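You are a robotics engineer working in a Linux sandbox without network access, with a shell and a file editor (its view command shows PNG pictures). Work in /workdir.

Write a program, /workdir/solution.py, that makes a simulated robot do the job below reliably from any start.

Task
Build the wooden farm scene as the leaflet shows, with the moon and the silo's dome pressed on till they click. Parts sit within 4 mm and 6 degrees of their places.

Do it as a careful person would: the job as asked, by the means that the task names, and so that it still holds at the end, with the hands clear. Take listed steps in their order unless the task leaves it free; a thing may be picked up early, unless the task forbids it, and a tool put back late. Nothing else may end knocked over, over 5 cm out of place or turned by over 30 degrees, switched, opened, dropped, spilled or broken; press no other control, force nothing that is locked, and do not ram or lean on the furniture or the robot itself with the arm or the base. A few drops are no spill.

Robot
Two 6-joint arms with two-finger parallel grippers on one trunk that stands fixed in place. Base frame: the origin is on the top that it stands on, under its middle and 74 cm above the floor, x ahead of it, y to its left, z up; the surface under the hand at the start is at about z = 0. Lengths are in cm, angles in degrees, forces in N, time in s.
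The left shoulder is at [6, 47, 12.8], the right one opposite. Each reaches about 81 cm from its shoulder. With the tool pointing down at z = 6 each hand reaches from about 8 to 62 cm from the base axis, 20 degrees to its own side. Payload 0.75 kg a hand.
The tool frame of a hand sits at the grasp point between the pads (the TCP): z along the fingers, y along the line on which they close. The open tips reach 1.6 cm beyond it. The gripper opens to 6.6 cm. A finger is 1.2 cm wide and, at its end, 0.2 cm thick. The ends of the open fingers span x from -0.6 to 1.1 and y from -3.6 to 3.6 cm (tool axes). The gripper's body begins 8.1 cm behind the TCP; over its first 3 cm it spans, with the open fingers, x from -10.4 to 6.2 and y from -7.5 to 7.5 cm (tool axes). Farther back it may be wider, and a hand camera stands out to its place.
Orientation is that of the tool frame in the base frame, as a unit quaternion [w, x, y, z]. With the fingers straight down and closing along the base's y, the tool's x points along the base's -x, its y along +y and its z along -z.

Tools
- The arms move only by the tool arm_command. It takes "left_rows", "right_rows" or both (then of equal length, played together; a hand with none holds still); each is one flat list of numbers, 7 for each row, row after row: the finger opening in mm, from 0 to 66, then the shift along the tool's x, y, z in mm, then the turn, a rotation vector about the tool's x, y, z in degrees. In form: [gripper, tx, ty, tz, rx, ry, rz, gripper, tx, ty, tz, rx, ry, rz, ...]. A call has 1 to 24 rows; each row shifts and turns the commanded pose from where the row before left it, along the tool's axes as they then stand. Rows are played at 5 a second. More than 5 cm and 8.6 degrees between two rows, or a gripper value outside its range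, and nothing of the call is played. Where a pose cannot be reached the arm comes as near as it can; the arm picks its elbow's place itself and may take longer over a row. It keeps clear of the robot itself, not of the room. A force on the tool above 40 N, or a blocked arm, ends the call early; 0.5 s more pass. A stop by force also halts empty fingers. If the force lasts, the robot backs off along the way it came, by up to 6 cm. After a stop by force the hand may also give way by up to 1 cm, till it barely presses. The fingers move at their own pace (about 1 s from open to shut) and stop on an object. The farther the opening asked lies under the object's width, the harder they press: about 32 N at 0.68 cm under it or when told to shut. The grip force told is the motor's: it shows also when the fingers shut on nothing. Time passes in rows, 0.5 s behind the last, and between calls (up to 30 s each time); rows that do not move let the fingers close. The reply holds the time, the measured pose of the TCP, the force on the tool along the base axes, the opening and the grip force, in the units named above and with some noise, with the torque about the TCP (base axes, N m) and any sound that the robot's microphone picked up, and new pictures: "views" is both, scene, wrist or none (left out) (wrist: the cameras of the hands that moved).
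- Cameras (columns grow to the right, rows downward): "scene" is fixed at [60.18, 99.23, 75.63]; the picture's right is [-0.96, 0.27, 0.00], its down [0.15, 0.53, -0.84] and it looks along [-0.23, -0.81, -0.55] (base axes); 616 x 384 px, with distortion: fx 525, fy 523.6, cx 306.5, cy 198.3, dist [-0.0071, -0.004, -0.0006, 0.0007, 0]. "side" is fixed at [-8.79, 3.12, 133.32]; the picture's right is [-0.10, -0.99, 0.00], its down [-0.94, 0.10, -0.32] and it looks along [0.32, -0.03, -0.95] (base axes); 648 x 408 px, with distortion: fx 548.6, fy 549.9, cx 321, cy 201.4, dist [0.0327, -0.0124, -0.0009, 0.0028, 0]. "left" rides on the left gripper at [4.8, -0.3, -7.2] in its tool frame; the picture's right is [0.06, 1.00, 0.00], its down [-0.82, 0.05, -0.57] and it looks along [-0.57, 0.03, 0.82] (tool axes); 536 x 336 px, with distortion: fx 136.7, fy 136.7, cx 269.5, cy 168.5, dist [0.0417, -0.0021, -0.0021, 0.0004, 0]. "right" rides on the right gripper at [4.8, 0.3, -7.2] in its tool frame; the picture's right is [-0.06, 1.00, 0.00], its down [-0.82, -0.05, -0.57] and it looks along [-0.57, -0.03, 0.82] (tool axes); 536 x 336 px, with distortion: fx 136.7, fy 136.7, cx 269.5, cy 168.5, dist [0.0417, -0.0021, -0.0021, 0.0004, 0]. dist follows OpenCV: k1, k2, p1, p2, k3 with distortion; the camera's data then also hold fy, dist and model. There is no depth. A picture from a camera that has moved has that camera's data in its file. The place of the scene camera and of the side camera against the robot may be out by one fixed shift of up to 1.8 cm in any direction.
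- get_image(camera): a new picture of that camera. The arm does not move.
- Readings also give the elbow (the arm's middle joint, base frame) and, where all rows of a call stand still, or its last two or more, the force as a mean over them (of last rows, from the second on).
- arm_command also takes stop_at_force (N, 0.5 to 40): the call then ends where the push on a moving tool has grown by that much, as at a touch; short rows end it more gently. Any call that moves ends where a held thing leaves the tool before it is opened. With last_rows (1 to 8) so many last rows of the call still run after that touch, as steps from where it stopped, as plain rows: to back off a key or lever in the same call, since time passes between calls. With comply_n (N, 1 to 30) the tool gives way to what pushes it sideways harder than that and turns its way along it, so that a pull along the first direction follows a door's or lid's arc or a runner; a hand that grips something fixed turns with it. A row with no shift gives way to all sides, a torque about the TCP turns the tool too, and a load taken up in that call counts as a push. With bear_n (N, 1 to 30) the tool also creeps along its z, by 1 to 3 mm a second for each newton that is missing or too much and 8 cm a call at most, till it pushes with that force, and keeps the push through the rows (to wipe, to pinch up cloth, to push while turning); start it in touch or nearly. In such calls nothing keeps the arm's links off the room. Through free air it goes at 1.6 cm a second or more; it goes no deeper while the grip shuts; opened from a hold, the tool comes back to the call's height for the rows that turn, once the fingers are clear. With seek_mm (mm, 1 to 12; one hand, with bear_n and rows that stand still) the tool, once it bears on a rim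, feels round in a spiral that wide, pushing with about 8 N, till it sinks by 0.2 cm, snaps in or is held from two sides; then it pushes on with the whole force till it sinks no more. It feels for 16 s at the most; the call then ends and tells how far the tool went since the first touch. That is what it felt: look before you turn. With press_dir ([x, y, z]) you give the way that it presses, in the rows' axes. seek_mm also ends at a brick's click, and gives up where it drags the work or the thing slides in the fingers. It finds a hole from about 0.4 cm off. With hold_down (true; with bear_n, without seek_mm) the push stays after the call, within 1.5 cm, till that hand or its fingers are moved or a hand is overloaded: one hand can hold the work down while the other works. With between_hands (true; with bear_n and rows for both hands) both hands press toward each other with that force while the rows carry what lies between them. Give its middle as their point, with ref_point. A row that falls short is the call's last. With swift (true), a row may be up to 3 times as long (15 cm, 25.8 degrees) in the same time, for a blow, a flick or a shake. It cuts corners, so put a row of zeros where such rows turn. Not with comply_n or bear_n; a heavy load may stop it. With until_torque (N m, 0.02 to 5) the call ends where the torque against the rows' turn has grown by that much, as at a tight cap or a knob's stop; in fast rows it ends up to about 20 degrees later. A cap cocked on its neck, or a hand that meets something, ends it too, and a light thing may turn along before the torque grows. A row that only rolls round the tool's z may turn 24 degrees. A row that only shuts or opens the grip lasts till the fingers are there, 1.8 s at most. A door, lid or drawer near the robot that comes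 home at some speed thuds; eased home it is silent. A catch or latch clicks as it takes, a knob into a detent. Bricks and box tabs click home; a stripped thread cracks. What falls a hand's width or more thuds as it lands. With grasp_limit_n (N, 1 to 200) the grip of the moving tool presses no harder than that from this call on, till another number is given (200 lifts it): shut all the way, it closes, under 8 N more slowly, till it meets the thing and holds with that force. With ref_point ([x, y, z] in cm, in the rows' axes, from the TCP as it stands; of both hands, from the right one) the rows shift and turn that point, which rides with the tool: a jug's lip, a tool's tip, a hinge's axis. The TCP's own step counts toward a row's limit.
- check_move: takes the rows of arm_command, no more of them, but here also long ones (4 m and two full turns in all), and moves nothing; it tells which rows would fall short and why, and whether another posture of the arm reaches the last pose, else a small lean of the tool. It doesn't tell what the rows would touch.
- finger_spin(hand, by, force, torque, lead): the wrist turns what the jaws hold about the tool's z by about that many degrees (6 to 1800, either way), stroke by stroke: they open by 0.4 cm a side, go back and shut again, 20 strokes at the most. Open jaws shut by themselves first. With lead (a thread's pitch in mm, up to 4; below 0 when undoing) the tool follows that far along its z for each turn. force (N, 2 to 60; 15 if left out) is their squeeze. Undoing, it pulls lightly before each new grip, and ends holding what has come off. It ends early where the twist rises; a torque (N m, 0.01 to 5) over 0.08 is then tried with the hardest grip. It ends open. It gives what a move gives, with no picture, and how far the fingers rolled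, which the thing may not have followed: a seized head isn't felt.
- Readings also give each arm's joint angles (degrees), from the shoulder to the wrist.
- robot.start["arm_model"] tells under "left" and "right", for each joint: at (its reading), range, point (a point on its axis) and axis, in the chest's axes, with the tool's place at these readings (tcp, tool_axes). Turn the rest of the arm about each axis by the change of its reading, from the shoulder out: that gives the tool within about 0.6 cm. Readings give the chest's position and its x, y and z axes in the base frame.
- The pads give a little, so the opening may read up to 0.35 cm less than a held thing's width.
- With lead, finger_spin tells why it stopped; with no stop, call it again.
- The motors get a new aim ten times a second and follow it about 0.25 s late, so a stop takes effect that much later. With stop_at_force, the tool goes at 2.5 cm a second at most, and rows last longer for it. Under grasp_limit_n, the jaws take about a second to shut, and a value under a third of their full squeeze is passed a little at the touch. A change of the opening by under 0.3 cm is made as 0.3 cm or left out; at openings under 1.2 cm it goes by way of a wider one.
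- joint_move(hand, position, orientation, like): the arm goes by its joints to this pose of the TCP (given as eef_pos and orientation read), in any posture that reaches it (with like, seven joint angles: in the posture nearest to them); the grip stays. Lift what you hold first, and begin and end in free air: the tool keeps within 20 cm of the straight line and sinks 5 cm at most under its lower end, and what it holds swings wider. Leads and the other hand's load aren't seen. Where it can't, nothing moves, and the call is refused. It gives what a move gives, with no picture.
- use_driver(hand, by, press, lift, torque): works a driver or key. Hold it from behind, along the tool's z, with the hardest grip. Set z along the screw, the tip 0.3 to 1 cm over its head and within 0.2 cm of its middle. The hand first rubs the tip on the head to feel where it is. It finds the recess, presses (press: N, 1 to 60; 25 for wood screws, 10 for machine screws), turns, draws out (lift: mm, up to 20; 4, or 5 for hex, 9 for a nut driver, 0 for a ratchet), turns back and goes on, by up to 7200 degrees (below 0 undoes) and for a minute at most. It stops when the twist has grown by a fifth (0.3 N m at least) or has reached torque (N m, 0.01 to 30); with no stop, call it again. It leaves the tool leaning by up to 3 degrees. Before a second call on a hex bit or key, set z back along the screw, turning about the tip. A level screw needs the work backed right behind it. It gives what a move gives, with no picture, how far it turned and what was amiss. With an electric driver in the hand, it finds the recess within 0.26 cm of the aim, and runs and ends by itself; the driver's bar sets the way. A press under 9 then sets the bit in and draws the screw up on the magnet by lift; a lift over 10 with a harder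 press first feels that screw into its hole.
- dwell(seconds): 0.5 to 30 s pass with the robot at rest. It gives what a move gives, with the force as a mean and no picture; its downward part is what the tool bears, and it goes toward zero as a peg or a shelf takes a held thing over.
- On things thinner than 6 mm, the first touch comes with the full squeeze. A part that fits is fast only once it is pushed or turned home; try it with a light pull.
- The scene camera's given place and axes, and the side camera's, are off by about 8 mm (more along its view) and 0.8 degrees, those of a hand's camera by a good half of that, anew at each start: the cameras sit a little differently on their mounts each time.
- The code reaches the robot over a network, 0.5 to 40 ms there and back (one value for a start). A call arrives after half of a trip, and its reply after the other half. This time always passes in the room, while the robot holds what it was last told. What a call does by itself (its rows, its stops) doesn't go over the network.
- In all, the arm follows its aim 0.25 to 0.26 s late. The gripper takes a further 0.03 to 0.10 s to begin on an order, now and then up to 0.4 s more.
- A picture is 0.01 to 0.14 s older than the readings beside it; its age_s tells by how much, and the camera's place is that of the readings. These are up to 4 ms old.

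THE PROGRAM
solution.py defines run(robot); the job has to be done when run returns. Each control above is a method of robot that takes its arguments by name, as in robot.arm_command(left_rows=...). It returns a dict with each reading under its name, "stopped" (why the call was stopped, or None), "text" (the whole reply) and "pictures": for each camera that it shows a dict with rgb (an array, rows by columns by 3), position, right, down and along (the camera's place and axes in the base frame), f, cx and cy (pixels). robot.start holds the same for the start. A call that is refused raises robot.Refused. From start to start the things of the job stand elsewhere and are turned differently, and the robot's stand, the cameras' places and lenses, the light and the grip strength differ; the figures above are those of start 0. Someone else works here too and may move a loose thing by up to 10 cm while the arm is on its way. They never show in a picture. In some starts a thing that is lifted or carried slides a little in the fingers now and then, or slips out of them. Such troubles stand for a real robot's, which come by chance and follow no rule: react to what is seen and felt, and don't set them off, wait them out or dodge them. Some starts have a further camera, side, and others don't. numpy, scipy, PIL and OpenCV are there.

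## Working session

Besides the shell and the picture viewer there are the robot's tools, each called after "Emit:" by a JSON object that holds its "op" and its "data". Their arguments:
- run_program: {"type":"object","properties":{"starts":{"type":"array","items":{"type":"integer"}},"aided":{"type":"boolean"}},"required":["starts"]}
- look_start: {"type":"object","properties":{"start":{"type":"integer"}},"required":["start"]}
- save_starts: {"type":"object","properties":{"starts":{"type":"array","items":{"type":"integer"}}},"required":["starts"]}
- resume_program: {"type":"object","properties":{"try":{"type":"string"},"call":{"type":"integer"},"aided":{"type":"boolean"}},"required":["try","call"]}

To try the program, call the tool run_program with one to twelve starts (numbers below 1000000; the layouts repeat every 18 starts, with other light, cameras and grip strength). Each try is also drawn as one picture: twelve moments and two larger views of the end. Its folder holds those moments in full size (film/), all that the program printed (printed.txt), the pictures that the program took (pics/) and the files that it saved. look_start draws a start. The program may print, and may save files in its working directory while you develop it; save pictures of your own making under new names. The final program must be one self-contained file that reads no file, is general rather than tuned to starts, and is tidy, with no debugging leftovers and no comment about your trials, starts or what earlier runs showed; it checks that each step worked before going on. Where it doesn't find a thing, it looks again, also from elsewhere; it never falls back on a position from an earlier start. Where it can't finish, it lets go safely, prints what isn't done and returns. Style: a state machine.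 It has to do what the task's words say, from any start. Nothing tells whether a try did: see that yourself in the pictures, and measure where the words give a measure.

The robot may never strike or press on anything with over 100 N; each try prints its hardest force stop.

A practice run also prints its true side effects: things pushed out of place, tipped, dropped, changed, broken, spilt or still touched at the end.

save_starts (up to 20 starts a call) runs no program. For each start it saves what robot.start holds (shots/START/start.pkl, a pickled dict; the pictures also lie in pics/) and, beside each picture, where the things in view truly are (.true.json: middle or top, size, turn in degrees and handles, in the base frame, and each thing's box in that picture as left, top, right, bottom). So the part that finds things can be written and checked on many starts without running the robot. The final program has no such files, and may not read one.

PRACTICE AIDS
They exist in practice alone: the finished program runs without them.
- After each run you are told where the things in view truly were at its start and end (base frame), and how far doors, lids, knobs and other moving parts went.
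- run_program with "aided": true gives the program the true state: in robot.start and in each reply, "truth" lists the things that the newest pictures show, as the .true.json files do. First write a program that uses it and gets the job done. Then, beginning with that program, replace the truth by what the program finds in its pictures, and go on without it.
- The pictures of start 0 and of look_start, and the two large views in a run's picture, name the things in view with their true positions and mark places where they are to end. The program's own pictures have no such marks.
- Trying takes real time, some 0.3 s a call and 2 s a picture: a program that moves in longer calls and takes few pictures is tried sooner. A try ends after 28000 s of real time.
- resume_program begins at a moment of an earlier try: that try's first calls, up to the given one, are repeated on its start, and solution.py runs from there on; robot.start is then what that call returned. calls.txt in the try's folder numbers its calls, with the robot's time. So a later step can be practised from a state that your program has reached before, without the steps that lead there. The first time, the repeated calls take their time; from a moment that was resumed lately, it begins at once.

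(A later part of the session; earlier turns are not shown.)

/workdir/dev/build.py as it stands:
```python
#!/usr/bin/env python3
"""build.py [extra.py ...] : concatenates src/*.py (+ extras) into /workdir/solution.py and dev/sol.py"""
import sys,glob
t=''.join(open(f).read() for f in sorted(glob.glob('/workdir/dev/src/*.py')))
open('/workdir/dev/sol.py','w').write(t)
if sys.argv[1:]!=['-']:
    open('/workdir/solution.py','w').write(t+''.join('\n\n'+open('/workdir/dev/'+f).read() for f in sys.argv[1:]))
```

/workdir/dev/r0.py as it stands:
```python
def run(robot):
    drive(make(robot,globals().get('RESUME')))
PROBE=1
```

Emit:
{"op": "run_program", "data": {"starts": [25,27,32,33,35], "aided": true}}

```text
start 25: the program ran to its end; ended at 248 s after 138 calls; force stops 0; side effects: none; picture: runs/031_start25/film.png
truly, at the start (base frame, cm): farm plinth middle [29.0, 2.7, 2.5], turned 1.0 degrees; night sky panel middle [46.6, 25.0, 8.4], turned -90.0 degrees; wide hill middle [39.5, 25.0, 5.3], turned -90.0 degrees; dark green hill middle [33.0, 31.5, 3.7], turned -90.0 degrees; ploughed hill middle [33.0, 18.5, 3.4], turned -90.0 degrees; picket fence middle [26.5, 31.0, 2.6], turned -90.0 degrees; picket fence middle [26.5, 20.0, 2.6], turned -90.0 degrees; wooden cow middle [20.0, 25.4, 3.0], turned -90.0 degrees; tall fir middle [49.4, -0.1, 5.0], turned 60.0 degrees; short fir middle [40.7, -32.8, 4.0], turned -81.0 degrees; short fir middle [49.5, -28.4, 4.0], turned 49.0 degrees; autumn tree middle [46.0, -38.8, 3.3], turned -19.0 degrees; wooden barn middle [47.8, -7.2, 2.8], turned 16.0 degrees; barn roof middle [9.6, -27.7, 1.5], turned 99.0 degrees; wooden house middle [32.5, -41.4, 3.0], turned -146.0 degrees;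 house roof middle [24.9, -28.0, 2.1], turned 2.0 degrees
truly, at the end (base frame, cm): farm plinth middle [30.3, -2.3, 2.5], turned -90.0 degrees; night sky panel middle [46.7, 25.0, 8.4], turned -90.0 degrees; wide hill middle [39.5, 25.0, 5.3], turned -90.0 degrees; dark green hill middle [33.0, 31.5, 3.7], turned -90.0 degrees; ploughed hill middle [33.0, 18.5, 3.4], turned -90.0 degrees; picket fence middle [26.5, 31.0, 2.6], turned -90.0 degrees; picket fence middle [26.5, 20.0, 2.6], turned -90.0 degrees; wooden cow middle [20.0, 25.3, 3.0], turned -90.0 degrees; tall fir middle [49.4, -0.1, 5.0], turned 60.0 degrees; short fir middle [40.7, -32.8, 4.0], turned -81.0 degrees; short fir middle [49.5, -28.4, 4.0], turned 49.0 degrees; autumn tree middle [46.0, -38.8, 3.3], turned -20.0 degrees; wooden barn middle [47.8, -7.2, 2.8], turned 16.0 degrees; barn roof middle [9.6, -27.7, 1.5], turned 99.0 degrees; wooden house middle [32.5, -41.4, 3.0], turned -146.0 degrees; house roof middle [24.9, -28.0, 2.1], turned 2.0 degrees

start 27: the program ran to its end; ended at 240 s after 128 calls; force stops 0; side effects: none; picture: runs/031_start27/film.png
truly, at the start (base frame, cm): farm plinth middle [40.9, -3.5, 2.5], turned -175.0 degrees; night sky panel middle [51.6, 25.0, 8.4], turned -90.0 degrees; wide hill middle [44.5, 25.0, 5.3], turned -90.0 degrees; dark green hill middle [38.0, 31.5, 3.7], turned -90.0 degrees; ploughed hill middle [38.0, 18.5, 3.4], turned -90.0 degrees; picket fence middle [31.5, 31.0, 2.6], turned -90.0 degrees; picket fence middle [31.5, 20.0, 2.6], turned -90.0 degrees; wooden cow middle [25.0, 25.4, 3.0], turned -90.0 degrees; tall fir middle [47.9, -19.8, 5.0], turned 77.0 degrees; short fir middle [51.3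, -40.9, 4.0], turned -124.0 degrees; short fir middle [53.5, -30.8, 4.0], turned 140.0 degrees; autumn tree middle [40.5, -39.0, 3.3], turned 57.0 degrees; wooden barn middle [41.5, -22.0, 2.8], turned -90.0 degrees; barn roof middle [33.0, -22.0, 2.1], turned -90.0 degrees; wooden house middle [34.8, -27.9, 3.0], turned 4.0 degrees; house roof middle [19.7, -27.9, 1.8], turned 82.0 degrees
truly, at the end (base frame, cm): farm plinth middle [33.4, -1.1, 2.5], turned -94.0 degrees; night sky panel middle [51.6, 25.0, 8.4], turned -90.0 degrees; wide hill middle [44.5, 25.0, 5.3], turned -90.0 degrees; dark green hill middle [38.0, 31.5, 3.7], turned -90.0 degrees; ploughed hill middle [38.0, 18.5, 3.4], turned -90.0 degrees; picket fence middle [31.5, 31.0, 2.6], turned -90.0 degrees; picket fence middle [31.5, 20.0, 2.6], turned -90.0 degrees; wooden cow middle [25.0, 25.4, 3.0], turned -90.0 degrees; tall fir middle [47.9, -19.8, 5.0], turned 77.0 degrees; short fir middle [51.3, -40.9, 4.0], turned -124.0 degrees; short fir middle [53.5, -30.8, 4.0], turned 140.0 degrees; autumn tree middle [40.5, -39.0, 3.3], turned 57.0 degrees; wooden barn middle [41.5, -22.0, 2.8], turned -90.0 degrees; barn roof middle [33.0, -22.0, 2.1], turned -90.0 degrees; wooden house middle [34.8, -27.9, 3.0], turned 4.0 degrees; house roof middle [19.7, -27.9, 1.8], turned 82.0 degrees

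start 32: the program ran to its end; ended at 467 s after 239 calls; force stops 0; side effects: none; picture: runs/031_start32/film.png
truly, at the start (base frame, cm): farm plinth middle [38.2, 2.9, 2.5], turned -5.0 degrees; night sky panel middle [51.6, 30.0, 8.4], turned -90.0 degrees; wide hill middle [44.5, 30.0, 5.3], turned -90.0 degrees; dark green hill middle [38.0, 36.5, 3.7], turned -90.0 degrees; ploughed hill middle [38.0, 23.5, 3.4], turned -90.0 degrees; picket fence middle [31.5, 36.0, 2.6], turned -90.0 degrees; picket fence middle [31.5, 25.0, 2.6], turned -90.0 degrees; wooden cow middle [25.0, 30.4, 3.0], turned -90.0 degrees; tall fir middle [46.7, -16.3, 5.0], turned 118.0 degrees; short fir middle [51.4, -19.4, 4.0], turned -153.0 degrees; short fir middle [50.4, -31.8, 4.0], turned -134.0 degrees; autumn tree middle [52.2, -36.7, 3.3], turned -136.0 degrees; wooden barn middle [41.1, -14.7, 2.8], turned -60.0 degrees; barn roof middle [32.9, -15.6, 2.1], turned -27.0 degrees; wooden house middle [37.5, -33.5, 3.0], turned 162.0 degrees; house roof middle [26.4, -25.9, 2.1], turned -110.0 degrees
truly, at the end (base frame, cm): farm plinth middle [31.6, 1.7, 2.5], turned -89.0 degrees; night sky panel middle [51.6, 30.0, 8.4], turned -90.0 degrees; wide hill middle [44.5, 30.0, 5.3], turned -90.0 degrees; dark green hill middle [38.0, 36.5, 3.7], turned -90.0 degrees; ploughed hill middle [38.0, 23.5, 3.4], turned -90.0 degrees; picket fence middle [31.5, 36.0, 2.6], turned -90.0 degrees; picket fence middle [31.5, 25.0, 2.6], turned -90.0 degrees; wooden cow middle [25.0, 30.4, 3.0], turned -90.0 degrees; tall fir middle [46.7, -16.3, 5.0], turned 118.0 degrees; short fir middle [51.4, -19.4, 4.0], turned -153.0 degrees; short fir middle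 [50.4, -31.8, 4.0], turned -134.0 degrees; autumn tree middle [52.2, -36.7, 3.3], turned -136.0 degrees; wooden barn middle [2.8, -15.7, 2.2], turned 121.0 degrees; barn roof middle [32.9, -15.6, 2.1], turned -27.0 degrees; wooden house middle [37.5, -33.5, 3.0], turned 162.0 degrees; house roof middle [26.4, -25.9, 2.1], turned -110.0 degrees

start 33: the program ran to its end; ended at 278 s after 150 calls; force stops 0; side effects: none; picture: runs/031_start33/film.png
truly, at the start (base frame, cm): farm plinth middle [38.2, 1.9, 2.5], turned 100.0 degrees; night sky panel middle [51.6, 30.0, 8.4], turned -90.0 degrees; wide hill middle [44.5, 30.0, 5.3], turned -90.0 degrees; dark green hill middle [38.0, 36.5, 3.7], turned -90.0 degrees; ploughed hill middle [38.0, 23.5, 3.4], turned -90.0 degrees; picket fence middle [31.5, 36.0, 2.6], turned -90.0 degrees; picket fence middle [31.5, 25.0, 2.6], turned -90.0 degrees; wooden cow middle [25.0, 30.4, 3.0], turned -90.0 degrees; tall fir middle [53.8, -4.1, 5.0], turned 135.0 degrees; short fir middle [37.5, -23.1, 4.0], turned -179.0 degrees; short fir middle [54.3, -21.4, 4.0], turned 60.0 degrees; autumn tree middle [54.5, -36.2, 3.3], turned -114.0 degrees; wooden barn middle [41.5, -17.0, 2.8], turned -90.0 degrees; barn roof middle [32.5, -35.3, 2.1], turned 68.0 degrees; wooden house middle [44.5, -27.2, 3.0], turned 42.0 degrees; house roof middle [13.2, -19.4, 1.5], turned -90.0 degrees
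truly, at the end (base frame, cm): farm plinth middle [33.2, 2.3, 2.5], turned -96.0 degrees; night sky panel middle [51.6, 30.0, 8.4], turned -90.0 degrees; wide hill middle [44.5, 30.0, 5.3], turned -90.0 degrees; dark green hill middle [38.0, 36.5, 3.7], turned -90.0 degrees; ploughed hill middle [38.0, 23.5, 3.4], turned -90.0 degrees; picket fence middle [31.5, 36.0, 2.6], turned -90.0 degrees; picket fence middle [31.5, 25.0, 2.6], turned -90.0 degrees; wooden cow middle [25.0, 30.3, 3.0], turned -90.0 degrees; tall fir middle [53.8, -4.1, 5.0], turned 135.0 degrees; short fir middle [37.5, -23.1, 4.0], turned -179.0 degrees; short fir middle [54.3, -21.4, 4.0], turned 60.0 degrees; autumn tree middle [54.5, -36.2, 3.3], turned -114.0 degrees; wooden barn middle [41.5, -17.0, 2.8], turned -90.0 degrees; barn roof middle [32.5, -35.3, 2.1], turned 68.0 degrees; wooden house middle [44.5, -27.2, 3.0], turned 42.0 degrees; house roof middle [13.2, -19.4, 1.5], turned -90.0 degrees

start 35: the program ran to its end; ended at 252 s after 136 calls; force stops 0; side effects: none; picture: runs/031_start35/film.png
truly, at the start (base frame, cm): farm plinth middle [37.0, 1.8, 2.5], turned 14.0 degrees; night sky panel middle [51.6, 30.0, 8.4], turned -90.0 degrees; wide hill middle [44.5, 30.0, 5.3], turned -90.0 degrees; dark green hill middle [38.0, 36.5, 3.7], turned -90.0 degrees; ploughed hill middle [38.0, 23.5, 3.4], turned -90.0 degrees; picket fence middle [31.5, 36.0, 2.6], turned -90.0 degrees; picket fence middle [31.5, 25.0, 2.6], turned -90.0 degrees; wooden cow middle [25.0, 30.4, 3.0], turned -90.0 degrees; tall fir middle [45.8, -16.5, 5.0], turned 175.0 degrees; short fir middle [35.2, -26.3, 4.0], turned 37.0 degrees; short fir middle [50.5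, -21.4, 4.0], turned 8.0 degrees; autumn tree middle [42.7, -31.4, 3.3], turned 4.0 degrees; wooden barn middle [41.5, -17.0, 2.8], turned -90.0 degrees; barn roof middle [33.0, -15.0, 2.1], turned 176.0 degrees; wooden house middle [54.0, -33.1, 3.0], turned -18.0 degrees; house roof middle [32.5, -32.0, 2.1], turned 83.0 degrees
truly, at the end (base frame, cm): farm plinth middle [32.5, 1.4, 2.5], turned -85.0 degrees; night sky panel middle [51.6, 30.0, 8.4], turned -90.0 degrees; wide hill middle [44.5, 30.0, 5.3], turned -90.0 degrees; dark green hill middle [38.0, 36.5, 3.7], turned -90.0 degrees; ploughed hill middle [38.0, 23.5, 3.4], turned -90.0 degrees; picket fence middle [31.5, 36.0, 2.6], turned -90.0 degrees; picket fence middle [31.5, 25.0, 2.6], turned -90.0 degrees; wooden cow middle [25.0, 30.4, 3.0], turned -90.0 degrees; tall fir middle [45.8, -16.5, 5.0], turned 175.0 degrees; short fir middle [35.2, -26.3, 4.0], turned 37.0 degrees; short fir middle [50.5, -21.4, 4.0], turned 8.0 degrees; autumn tree middle [42.7, -31.4, 3.3], turned 4.0 degrees; wooden barn middle [41.5, -17.0, 2.8], turned -90.0 degrees; barn roof middle [33.0, -15.0, 2.1], turned 176.0 degrees; wooden house middle [54.0, -33.1, 3.0], turned -18.0 degrees; house roof middle [32.5, -32.0, 2.1], turned 83.0 degrees
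```

```bash
cd /workdir/dev; ./b 031; grep -h -A14 "== TURN" /workdir/runs/031_start33/notes.txt | cut -c1-150 | head -70
```

```text
031_start25 <99 NB tow left 30 30 0> calls 138
031_start27 <92 NB tow right 28 28 0> calls 128
031_start32 <159 NB tow left 28 28 0> bar:aside calls 239
031_start33 <103 NB tow right 45 45 0> calls 150
031_start35 <96 NB tow left 32 32 0> calls 136
== TURN None call 103 cpu 28
NB tow right 45 45 0
plinth 0.97 0.97 [ 0.2   0.15  0.   -0.04  0.03  0.17]
grip 5.65 25.80 [-0.02 -0.14 -0.1  -0.22  0.5   0.07]
tow [-0.83  0.13 -0.13 -0.69  0.18 -0.29] 5.65 [14.1 24.7 -0.1]
tow [-1.62  0.41 -0.11 -0.5   0.45  1.16] 5.65 [14.4 22.  -0.4]
tow [-1.73  0.5  -0.09 -0.63  0.67  0.79] 5.65 [13.8 20.7  0.2]
tow [-1.29  0.35 -0.09 -0.62  0.56  1.19] 5.65 [11.1 19.3  0.6]
tow [-0.47 -0.02 -0.09 -0.38  0.27  3.72] 5.65 [ 7.1 18.5  0. ]
tow [-0.19 -0.07 -0.1  -0.48  0.05  2.65] 5.65 [ 6.4 17.1  0.2]
tow [-0.57  0.07 -0.1  -0.31  0.16  3.53] 5.65 [ 6.9 16.5 -0.4]
tow [-0.35 -0.14 -0.09 -0.42 -0.    4.29] 5.65 [ 3.6 10.6  0.2]
tow [-0.27 -0.07 -0.12 -0.42 -0.16  3.44] 5.65 [ 5.5 15.2 -0.2]
tow [-0.26 -0.04 -0.11 -0.4   0.11  3.62] 5.65 [ 6.8 15.3 -0.1]
tow [-0.37  0.08 -0.11 -0.53  0.43  2.93] 5.65 [ 6.8 14.5  0.1]
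```

```bash
cd /workdir/dev; python3 build.py H.py r0.py
```

```text
(no output)
```

Emit:
{"op": "run_program", "data": {"starts": [54,55,56,57,58,59,60,61,62], "aided": true}}

```text
start 54: the program ran to its end; ended at 610 s after 413 calls; force stops 0; side effects: none; picture: runs/032_start54/film.png
truly, at the start (base frame, cm): farm plinth middle [30.0, -2.0, 2.5], turned -90.0 degrees; night sky panel middle [46.6, 25.0, 8.4], turned -90.0 degrees; wide hill middle [39.5, 25.0, 5.3], turned -90.0 degrees; dark green hill middle [33.0, 31.5, 3.7], turned -90.0 degrees; ploughed hill middle [33.0, 18.5, 3.4], turned -90.0 degrees; picket fence middle [26.5, 31.0, 2.6], turned -90.0 degrees; picket fence middle [26.5, 20.0, 2.6], turned -90.0 degrees; wooden cow middle [20.0, 25.4, 3.0], turned -90.0 degrees; tall fir middle [46.6, -12.7, 5.0], turned 48.0 degrees; short fir middle [42.6, -41.9, 4.0], turned 111.0 degrees; short fir middle [33.8, -35.8, 4.0], turned 10.0 degrees; autumn tree middle [52.7, -31.8, 1.1], turned 115.0 degrees; wooden barn middle [44.3, -1.8, 2.8], turned -126.0 degrees; barn roof middle [28.0, -22.0, 2.1], turned -90.0 degrees; wooden house middle [41.1, -24.8, 3.0], turned -169.0 degrees; house roof middle [22.0, -30.6, 2.1], turned -144.0 degrees
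truly, at the end (base frame, cm): farm plinth middle [30.0, -2.0, 2.5], turned -90.0 degrees; night sky panel middle [37.4, -2.0, 9.7], turned -90.0 degrees; wide hill middle [39.5, 25.0, 5.3], turned -90.0 degrees; dark green hill middle [33.0, 31.5, 3.7], turned -90.0 degrees; ploughed hill middle [33.0, 18.5, 3.4], turned -90.0 degrees; picket fence middle [26.5, 31.0, 2.6], turned -90.0 degrees; picket fence middle [26.5, 20.0, 2.6], turned -90.0 degrees; wooden cow middle [20.0, 25.4, 3.0], turned -90.0 degrees; tall fir middle [46.6, -12.7, 5.0], turned 48.0 degrees; short fir middle [42.6, -41.9, 4.0], turned 111.0 degrees; short fir middle [33.8, -35.8, 4.0], turned 10.0 degrees; autumn tree middle [52.7, -31.8, 1.0], turned 116.0 degrees; wooden barn middle [9.3, -16.2, 2.2], turned 150.0 degrees; barn roof middle [28.0, -22.0, 2.1], turned -90.0 degrees; wooden house middle [41.1, -24.8, 3.0], turned -169.0 degrees; house roof middle [22.0, -30.6, 2.1], turned -144.0 degrees
Stopped because no hand can bring the moon to its place. Not done: moon, wide hill, ploughed hill, green hill, house, silo, barn, house roof, dome, barn roof, tall fir, left fir, right fir, autumn tree, cow, left fence, right fence.

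start 55: the program ran to its end; ended at 807 s after 604 calls; force stops 0; side effects: none; picture: runs/032_start55/film.png
truly, at the start (base frame, cm): farm plinth middle [35.0, 3.0, 2.5], turned -90.0 degrees; night sky panel middle [51.6, 30.0, 8.4], turned -90.0 degrees; wide hill middle [44.5, 30.0, 5.3], turned -90.0 degrees; dark green hill middle [38.0, 36.5, 3.7], turned -90.0 degrees; ploughed hill middle [38.0, 23.5, 3.4], turned -90.0 degrees; picket fence middle [31.5, 36.0, 2.6], turned -90.0 degrees; picket fence middle [31.5, 25.0, 2.6], turned -90.0 degrees; wooden cow middle [25.0, 30.4, 3.0], turned -90.0 degrees; tall fir middle [51.4, -7.1, 5.0], turned 158.0 degrees; short fir middle [54.8, -36.4, 4.0], turned -83.0 degrees; short fir middle [42.4, -23.1, 4.0], turned -75.0 degrees; autumn tree middle [44.2, -36.6, 3.3], turned -132.0 degrees; wooden barn middle [37.4, -17.2, 2.8], turned -78.0 degrees; barn roof middle [28.9, -36.5, 2.1], turned 80.0 degrees; wooden house middle [55.8, -30.9, 2.9], turned 100.0 degrees; house roof middle [31.1, -28.4, 2.1], turned 6.0 degrees
truly, at the end (base frame, cm): farm plinth middle [35.0, 3.0, 2.5], turned -90.0 degrees; night sky panel middle [42.5, 3.0, 9.7], turned -90.0 degrees; wide hill middle [44.5, 30.0, 5.3], turned -90.0 degrees; dark green hill middle [38.0, 36.5, 3.7], turned -90.0 degrees; ploughed hill middle [38.0, 23.5, 3.4], turned -90.0 degrees; picket fence middle [31.5, 36.0, 2.6], turned -90.0 degrees; picket fence middle [31.5, 25.0, 2.6], turned -90.0 degrees; wooden cow middle [25.0, 30.3, 3.0], turned -90.0 degrees; tall fir middle [51.4, -7.1, 5.0], turned 158.0 degrees; short fir middle [54.8, -36.4, 4.0], turned -83.0 degrees; short fir middle [42.4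, -23.1, 4.0], turned -75.0 degrees; autumn tree middle [44.2, -36.6, 3.3], turned -132.0 degrees; wooden barn middle [37.4, -17.2, 2.8], turned -78.0 degrees; barn roof middle [28.9, -36.5, 2.1], turned 80.0 degrees; wooden house middle [55.9, -30.9, 2.8], turned 99.0 degrees; house roof middle [31.1, -28.4, 2.1], turned 6.0 degrees
Stopped because no hand can bring the moon to its place. Not done: moon, wide hill, ploughed hill, green hill, house, silo, barn, house roof, dome, barn roof, tall fir, left fir, right fir, autumn tree, cow, left fence, right fence.

start 56: the program ran to its end; ended at 1773 s after 1284 calls; force stops 0; side effects: none; picture: runs/032_start56/film.png
truly, at the start (base frame, cm): farm plinth middle [35.0, 3.0, 2.5], turned -90.0 degrees; night sky panel middle [51.6, 30.0, 8.4], turned -90.0 degrees; wide hill middle [44.5, 30.0, 5.3], turned -90.0 degrees; dark green hill middle [38.0, 36.5, 3.7], turned -90.0 degrees; ploughed hill middle [38.0, 23.5, 3.4], turned -90.0 degrees; picket fence middle [31.5, 36.0, 2.6], turned -90.0 degrees; picket fence middle [31.5, 25.0, 2.6], turned -90.0 degrees; wooden cow middle [25.0, 30.4, 3.0], turned -90.0 degrees; tall fir middle [48.5, -13.2, 5.0], turned -15.0 degrees; short fir middle [46.4, -24.4, 4.0], turned 150.0 degrees; short fir middle [45.9, -28.9, 4.0], turned 116.0 degrees; autumn tree middle [40.7, -30.9, 3.3], turned -13.0 degrees; wooden barn middle [36.3, -18.7, 2.8], turned 75.0 degrees; barn roof middle [16.2, -18.3, 1.5], turned -118.0 degrees; wooden house middle [40.0, -36.7, 3.0], turned 1.0 degrees; house roof middle [33.0, -25.5, 2.1], turned -90.0 degrees
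truly, at the end (base frame, cm): farm plinth middle [35.0, 3.0, 2.5], turned -90.0 degrees; night sky panel middle [42.5, 3.1, 9.7], turned -90.0 degrees; wide hill middle [40.3, 3.0, 6.6], turned -90.0 degrees; dark green hill middle [38.2, 8.5, 5.0], turned -90.0 degrees; ploughed hill middle [38.2, -2.5, 4.7], turned -90.0 degrees; picket fence middle [27.4, 10.5, 3.9], turned -90.0 degrees; picket fence middle [27.4, -4.5, 3.9], turned -90.0 degrees; wooden cow middle [27.8, 3.4, 4.3], turned -90.0 degrees; tall fir middle [35.6, -7.0, 6.3], turned -12.0 degrees; short fir middle [30.4, 13.0, 5.3], turned -133.0 degrees; short fir middle [30.4, -7.0, 5.3], turned 141.0 degrees; autumn tree middle [31.4, 1.8, 4.5], turned -19.0 degrees; wooden barn middle [34.2, 9.2, 5.4], turned -91.0 degrees; barn roof middle [34.2, 9.2, 8.3], turned 90.0 degrees; wooden house middle [33.7, -2.1, 5.6], turned -90.0 degrees; house roof middle [33.7, -2.1, 8.7], turned 90.0 degrees

start 57: the program ran to its end; ended at 1443 s after 1110 calls; force stops 0; side effects: none; picture: runs/032_start57/film.png
truly, at the start (base frame, cm): farm plinth middle [35.0, 3.0, 2.5], turned -90.0 degrees; night sky panel middle [51.6, 30.0, 8.4], turned -90.0 degrees; wide hill middle [44.5, 30.0, 5.3], turned -90.0 degrees; dark green hill middle [38.0, 36.5, 3.7], turned -90.0 degrees; ploughed hill middle [38.0, 23.5, 3.4], turned -90.0 degrees; picket fence middle [31.5, 36.0, 2.6], turned -90.0 degrees; picket fence middle [31.5, 25.0, 2.6], turned -90.0 degrees; wooden cow middle [25.0, 30.4, 3.0], turned -90.0 degrees; tall fir middle [50.5, -13.1, 5.0], turned 31.0 degrees; short fir middle [54.3, -36.2, 4.0], turned 101.0 degrees; short fir middle [46.6, -34.1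, 4.0], turned 43.0 degrees; autumn tree middle [34.7, -31.0, 3.3], turned -156.0 degrees; wooden barn middle [41.1, -13.7, 2.8], turned 12.0 degrees; barn roof middle [31.6, -13.5, 2.1], turned -15.0 degrees; wooden house middle [53.6, -22.7, 3.0], turned 105.0 degrees; house roof middle [32.3, -36.8, 2.1], turned 81.0 degrees
truly, at the end (base frame, cm): farm plinth middle [35.2, 2.8, 2.5], turned -91.0 degrees; night sky panel middle [42.6, 2.7, 9.7], turned -91.0 degrees; wide hill middle [40.5, 2.7, 6.6], turned -91.0 degrees; dark green hill middle [38.5, 8.2, 5.0], turned -91.0 degrees; ploughed hill middle [38.3, -2.7, 4.7], turned -91.0 degrees; picket fence middle [31.5, 36.0, 2.6], turned -90.0 degrees; picket fence middle [31.5, 25.0, 2.6], turned -90.0 degrees; wooden cow middle [25.0, 30.3, 3.0], turned -90.0 degrees; tall fir middle [50.5, -13.1, 5.0], turned 31.0 degrees; short fir middle [54.3, -36.2, 4.0], turned 100.0 degrees; short fir middle [46.6, -34.1, 4.0], turned 43.0 degrees; autumn tree middle [34.7, -31.0, 3.3], turned -157.0 degrees; wooden barn middle [34.5, 9.0, 5.4], turned -91.0 degrees; barn roof middle [15.0, -25.1, 1.5], turned 0.0 degrees; wooden house middle [33.7, -2.4, 5.6], turned -91.0 degrees; house roof middle [33.7, -2.5, 8.7], turned 88.0 degrees
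Stopped because there is no way to the place of the barn roof. Not done: barn roof, tall fir, left fir, right fir, autumn tree, cow, left fence, right fence.

start 58: the program ran to its end; ended at 1830 s after 1367 calls; force stops 0; side effects: none; picture: runs/032_start58/film.png
truly, at the start (base frame, cm): farm plinth middle [30.0, -2.0, 2.5], turned -90.0 degrees; night sky panel middle [46.6, 25.0, 8.4], turned -90.0 degrees; wide hill middle [39.5, 25.0, 5.3], turned -90.0 degrees; dark green hill middle [33.0, 31.5, 3.7], turned -90.0 degrees; ploughed hill middle [33.0, 18.5, 3.4], turned -90.0 degrees; picket fence middle [26.5, 31.0, 2.6], turned -90.0 degrees; picket fence middle [26.5, 20.0, 2.6], turned -90.0 degrees; wooden cow middle [20.0, 25.4, 3.0], turned -90.0 degrees; tall fir middle [46.3, 0.8, 5.0], turned 27.0 degrees; short fir middle [32.2, -43.0, 3.4], turned 9.0 degrees; short fir middle [51.0, -31.5, 3.4], turned -61.0 degrees; autumn tree middle [43.9, -39.1, 3.3], turned 171.0 degrees; wooden barn middle [38.4, -20.2, 2.8], turned -132.0 degrees; barn roof middle [28.0, -22.0, 2.1], turned -90.0 degrees; wooden house middle [40.6, -27.4, 3.0], turned -70.0 degrees; house roof middle [24.8, -35.5, 2.1], turned -18.0 degrees
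truly, at the end (base frame, cm): farm plinth middle [30.0, -2.0, 2.5], turned -90.0 degrees; night sky panel middle [37.5, -2.0, 9.7], turned -90.0 degrees; wide hill middle [35.3, -2.0, 6.6], turned -90.0 degrees; dark green hill middle [33.2, 3.5, 5.0], turned -90.0 degrees; ploughed hill middle [33.2, -7.5, 4.7], turned -90.0 degrees; picket fence middle [22.4, 5.5, 3.9], turned -90.0 degrees; picket fence middle [22.4, -9.5, 3.9], turned -91.0 degrees; wooden cow middle [22.8, -1.7, 4.3], turned -90.0 degrees; tall fir middle [30.6, -12.0, 6.3], turned -40.0 degrees; short fir middle [25.4, 8.0, 5.3], turned 144.0 degrees; short fir middle [25.4, -12.0, 5.3], turned -73.0 degrees; autumn tree middle [26.4, -3.2, 4.5], turned 8.0 degrees; wooden barn middle [29.2, 4.2, 5.4], turned -90.0 degrees; barn roof middle [29.2, 4.3, 8.3], turned -90.0 degrees; wooden house middle [28.6, -7.2, 5.6], turned -90.0 degrees; house roof middle [28.7, -7.1, 8.7], turned 89.0 degrees

start 59: the program ran to its end; ended at 2162 s after 1543 calls; force stops 0; side effects: none; picture: runs/032_start59/film.png
truly, at the start (base frame, cm): farm plinth middle [34.7, 1.5, 2.5], turned -89.0 degrees; night sky panel middle [51.0, 28.8, 8.4], turned -89.0 degrees; wide hill middle [43.8, 28.7, 5.3], turned -89.0 degrees; dark green hill middle [37.2, 35.1, 3.7], turned -89.0 degrees; ploughed hill middle [37.4, 22.1, 3.4], turned -89.0 degrees; picket fence middle [30.7, 34.5, 2.6], turned -89.0 degrees; picket fence middle [30.9, 23.5, 2.6], turned -89.0 degrees; wooden cow middle [24.3, 28.7, 3.0], turned -89.0 degrees; tall fir middle [42.7, -17.1, 5.0], turned -56.0 degrees; short fir middle [41.4, -36.0, 4.0], turned 4.0 degrees; short fir middle [56.9, -39.2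, 1.2], turned 144.0 degrees; autumn tree middle [48.1, -34.1, 3.3], turned -17.0 degrees; wooden barn middle [51.2, -12.3, 2.8], turned 100.0 degrees; barn roof middle [26.7, -23.2, 2.1], turned -170.0 degrees; wooden house middle [38.7, -24.9, 3.0], turned -18.0 degrees; house roof middle [32.3, -37.4, 2.1], turned -163.0 degrees
truly, at the end (base frame, cm): farm plinth middle [34.7, 1.6, 2.5], turned -89.0 degrees; night sky panel middle [42.2, 1.6, 9.7], turned -89.0 degrees; wide hill middle [40.1, 1.7, 6.6], turned -89.0 degrees; dark green hill middle [37.9, 7.1, 5.0], turned -89.0 degrees; ploughed hill middle [38.0, -3.9, 4.7], turned -89.0 degrees; picket fence middle [27.0, 9.0, 3.9], turned 91.0 degrees; picket fence middle [27.3, -6.0, 3.9], turned -90.0 degrees; wooden cow middle [27.6, 1.8, 4.3], turned -89.0 degrees; tall fir middle [35.5, -8.4, 6.3], turned -1.0 degrees; short fir middle [30.0, 11.5, 5.3], turned 85.0 degrees; short fir middle [30.3, -8.5, 5.3], turned 56.0 degrees; autumn tree middle [31.2, 0.3, 4.5], turned -92.0 degrees; wooden barn middle [33.9, 7.8, 5.4], turned -89.0 degrees; barn roof middle [33.9, 7.7, 8.3], turned -89.0 degrees; wooden house middle [33.4, -3.6, 5.6], turned -89.0 degrees; house roof middle [33.5, -3.6, 8.7], turned -89.0 degrees

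start 60: the program ran to its end; ended at 2149 s after 1476 calls; force stops 0; side effects: none; picture: runs/032_start60/film.png
truly, at the start (base frame, cm): farm plinth middle [35.0, 3.0, 2.5], turned -90.0 degrees; night sky panel middle [51.6, 30.0, 8.4], turned -90.0 degrees; wide hill middle [44.5, 30.0, 5.3], turned -90.0 degrees; dark green hill middle [38.0, 36.5, 3.7], turned -90.0 degrees; ploughed hill middle [38.0, 23.5, 3.4], turned -90.0 degrees; picket fence middle [31.5, 36.0, 2.6], turned -90.0 degrees; picket fence middle [31.5, 25.0, 2.6], turned -90.0 degrees; wooden cow middle [25.0, 30.4, 3.0], turned -90.0 degrees; tall fir middle [50.3, 1.6, 5.0], turned 171.0 degrees; short fir middle [41.0, -23.4, 4.0], turned 7.0 degrees; short fir middle [44.8, -25.8, 4.0], turned -174.0 degrees; autumn tree middle [52.9, -19.6, 3.3], turned 112.0 degrees; wooden barn middle [50.0, 8.5, 2.8], turned -140.0 degrees; barn roof middle [23.7, -16.1, 2.1], turned -112.0 degrees; wooden house middle [38.1, -34.8, 3.0], turned -79.0 degrees; house roof middle [32.4, -21.6, 2.1], turned 71.0 degrees
truly, at the end (base frame, cm): farm plinth middle [35.1, 3.1, 2.5], turned -90.0 degrees; night sky panel middle [42.5, 3.1, 9.7], turned -90.0 degrees; wide hill middle [40.4, 3.1, 6.6], turned -90.0 degrees; dark green hill middle [38.3, 8.6, 5.0], turned -90.0 degrees; ploughed hill middle [38.3, -2.4, 4.7], turned -90.0 degrees; picket fence middle [27.5, 10.5, 3.9], turned -90.0 degrees; picket fence middle [27.5, -4.4, 3.9], turned 90.0 degrees; wooden cow middle [27.9, 3.4, 4.3], turned -90.0 degrees; tall fir middle [35.7, -6.9, 6.3], turned 99.0 degrees; short fir middle [30.4, 13.1, 5.3], turned 23.0 degrees; short fir middle [30.5, -6.9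, 5.3], turned -118.0 degrees; autumn tree middle [31.5, 1.9, 4.5], turned 76.0 degrees; wooden barn middle [34.2, 9.2, 5.4], turned -90.0 degrees; barn roof middle [34.2, 9.3, 8.3], turned -90.0 degrees; wooden house middle [33.7, -2.1, 5.6], turned -90.0 degrees; house roof middle [33.7, -2.2, 8.7], turned 90.0 degrees

start 61: the program ran to its end; ended at 1757 s after 1317 calls; force stops 0; side effects: none; picture: runs/032_start61/film.png
truly, at the start (base frame, cm): farm plinth middle [29.0, 2.7, 2.5], turned 1.0 degrees; night sky panel middle [46.6, 25.0, 8.4], turned -90.0 degrees; wide hill middle [39.5, 25.0, 5.3], turned -90.0 degrees; dark green hill middle [33.0, 31.5, 3.7], turned -90.0 degrees; ploughed hill middle [33.0, 18.5, 3.4], turned -90.0 degrees; picket fence middle [26.5, 31.0, 2.6], turned -90.0 degrees; picket fence middle [26.5, 20.0, 2.6], turned -90.0 degrees; wooden cow middle [20.0, 25.4, 3.0], turned -90.0 degrees; tall fir middle [49.4, -0.1, 5.0], turned 60.0 degrees; short fir middle [40.7, -32.8, 4.0], turned -81.0 degrees; short fir middle [49.5, -28.4, 4.0], turned 49.0 degrees; autumn tree middle [46.0, -38.8, 3.3], turned -19.0 degrees; wooden barn middle [47.8, -7.2, 2.8], turned 16.0 degrees; barn roof middle [9.6, -27.7, 1.5], turned 99.0 degrees; wooden house middle [32.5, -41.4, 3.0], turned -146.0 degrees; house roof middle [24.9, -28.0, 2.1], turned 2.0 degrees
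truly, at the end (base frame, cm): farm plinth middle [30.4, -2.0, 2.5], turned -90.0 degrees; night sky panel middle [37.9, -2.0, 9.7], turned -90.0 degrees; wide hill middle [35.7, -2.0, 6.6], turned -90.0 degrees; dark green hill middle [33.7, 3.5, 5.0], turned -90.0 degrees; ploughed hill middle [33.6, -7.5, 4.7], turned -90.0 degrees; picket fence middle [22.9, 5.6, 3.9], turned -90.0 degrees; picket fence middle [22.8, -9.4, 3.9], turned -90.0 degrees; wooden cow middle [23.2, -1.6, 4.3], turned -90.0 degrees; tall fir middle [31.0, -12.0, 6.3], turned 7.0 degrees; short fir middle [25.7, -11.9, 5.3], turned -39.0 degrees; short fir middle [25.9, 8.0, 5.3], turned -27.0 degrees; autumn tree middle [26.8, -3.2, 4.5], turned -133.0 degrees; wooden barn middle [29.7, 4.3, 5.4], turned -91.0 degrees; barn roof middle [29.7, 4.3, 8.3], turned -91.0 degrees; wooden house middle [29.0, -7.2, 5.6], turned -93.0 degrees; house roof middle [29.0, -7.2, 8.7], turned 84.0 degrees

start 62: the program ran to its end; ended at 1982 s after 1455 calls; force stops 0; side effects: none; picture: runs/032_start62/film.png
truly, at the start (base frame, cm): farm plinth middle [35.2, 3.5, 2.5], turned -90.0 degrees; night sky panel middle [52.0, 30.5, 8.4], turned -90.0 degrees; wide hill middle [44.8, 30.5, 5.3], turned -90.0 degrees; dark green hill middle [38.4, 37.0, 3.7], turned -90.0 degrees; ploughed hill middle [38.3, 24.0, 3.4], turned -90.0 degrees; picket fence middle [31.9, 36.5, 2.6], turned -90.0 degrees; picket fence middle [31.8, 25.5, 2.6], turned -90.0 degrees; wooden cow middle [25.3, 30.9, 3.0], turned -90.0 degrees; tall fir middle [49.6, -6.6, 5.0], turned 150.0 degrees; short fir middle [44.9, -19.1, 4.0], turned 76.0 degrees; short fir middle [47.8, -37.9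, 3.4], turned 116.0 degrees; autumn tree middle [37.9, -37.7, 2.7], turned 13.0 degrees; wooden barn middle [52.3, 11.0, 2.8], turned -18.0 degrees; barn roof middle [19.3, -17.7, 1.8], turned 144.0 degrees; wooden house middle [56.3, -31.9, 2.8], turned 21.0 degrees; house roof middle [30.6, -35.1, 2.1], turned -76.0 degrees
truly, at the end (base frame, cm): farm plinth middle [35.3, 3.5, 2.5], turned -90.0 degrees; night sky panel middle [42.7, 3.5, 9.7], turned -90.0 degrees; wide hill middle [40.6, 3.5, 6.6], turned -90.0 degrees; dark green hill middle [38.5, 9.0, 5.0], turned -90.0 degrees; ploughed hill middle [38.5, -2.0, 4.7], turned -90.0 degrees; picket fence middle [27.7, 11.0, 3.9], turned -90.0 degrees; picket fence middle [27.6, -3.9, 3.9], turned -91.0 degrees; wooden cow middle [28.1, 3.9, 4.3], turned -90.0 degrees; tall fir middle [35.8, -6.5, 6.3], turned 109.0 degrees; short fir middle [30.7, 13.6, 5.3], turned 121.0 degrees; short fir middle [30.6, -6.4, 5.3], turned -144.0 degrees; autumn tree middle [31.7, 2.4, 4.5], turned 54.0 degrees; wooden barn middle [34.5, 9.7, 5.4], turned -90.0 degrees; barn roof middle [34.5, 9.7, 8.3], turned -90.0 degrees; wooden house middle [33.8, -1.7, 5.6], turned -90.0 degrees; house roof middle [33.8, -1.6, 8.7], turned -91.0 degrees
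```

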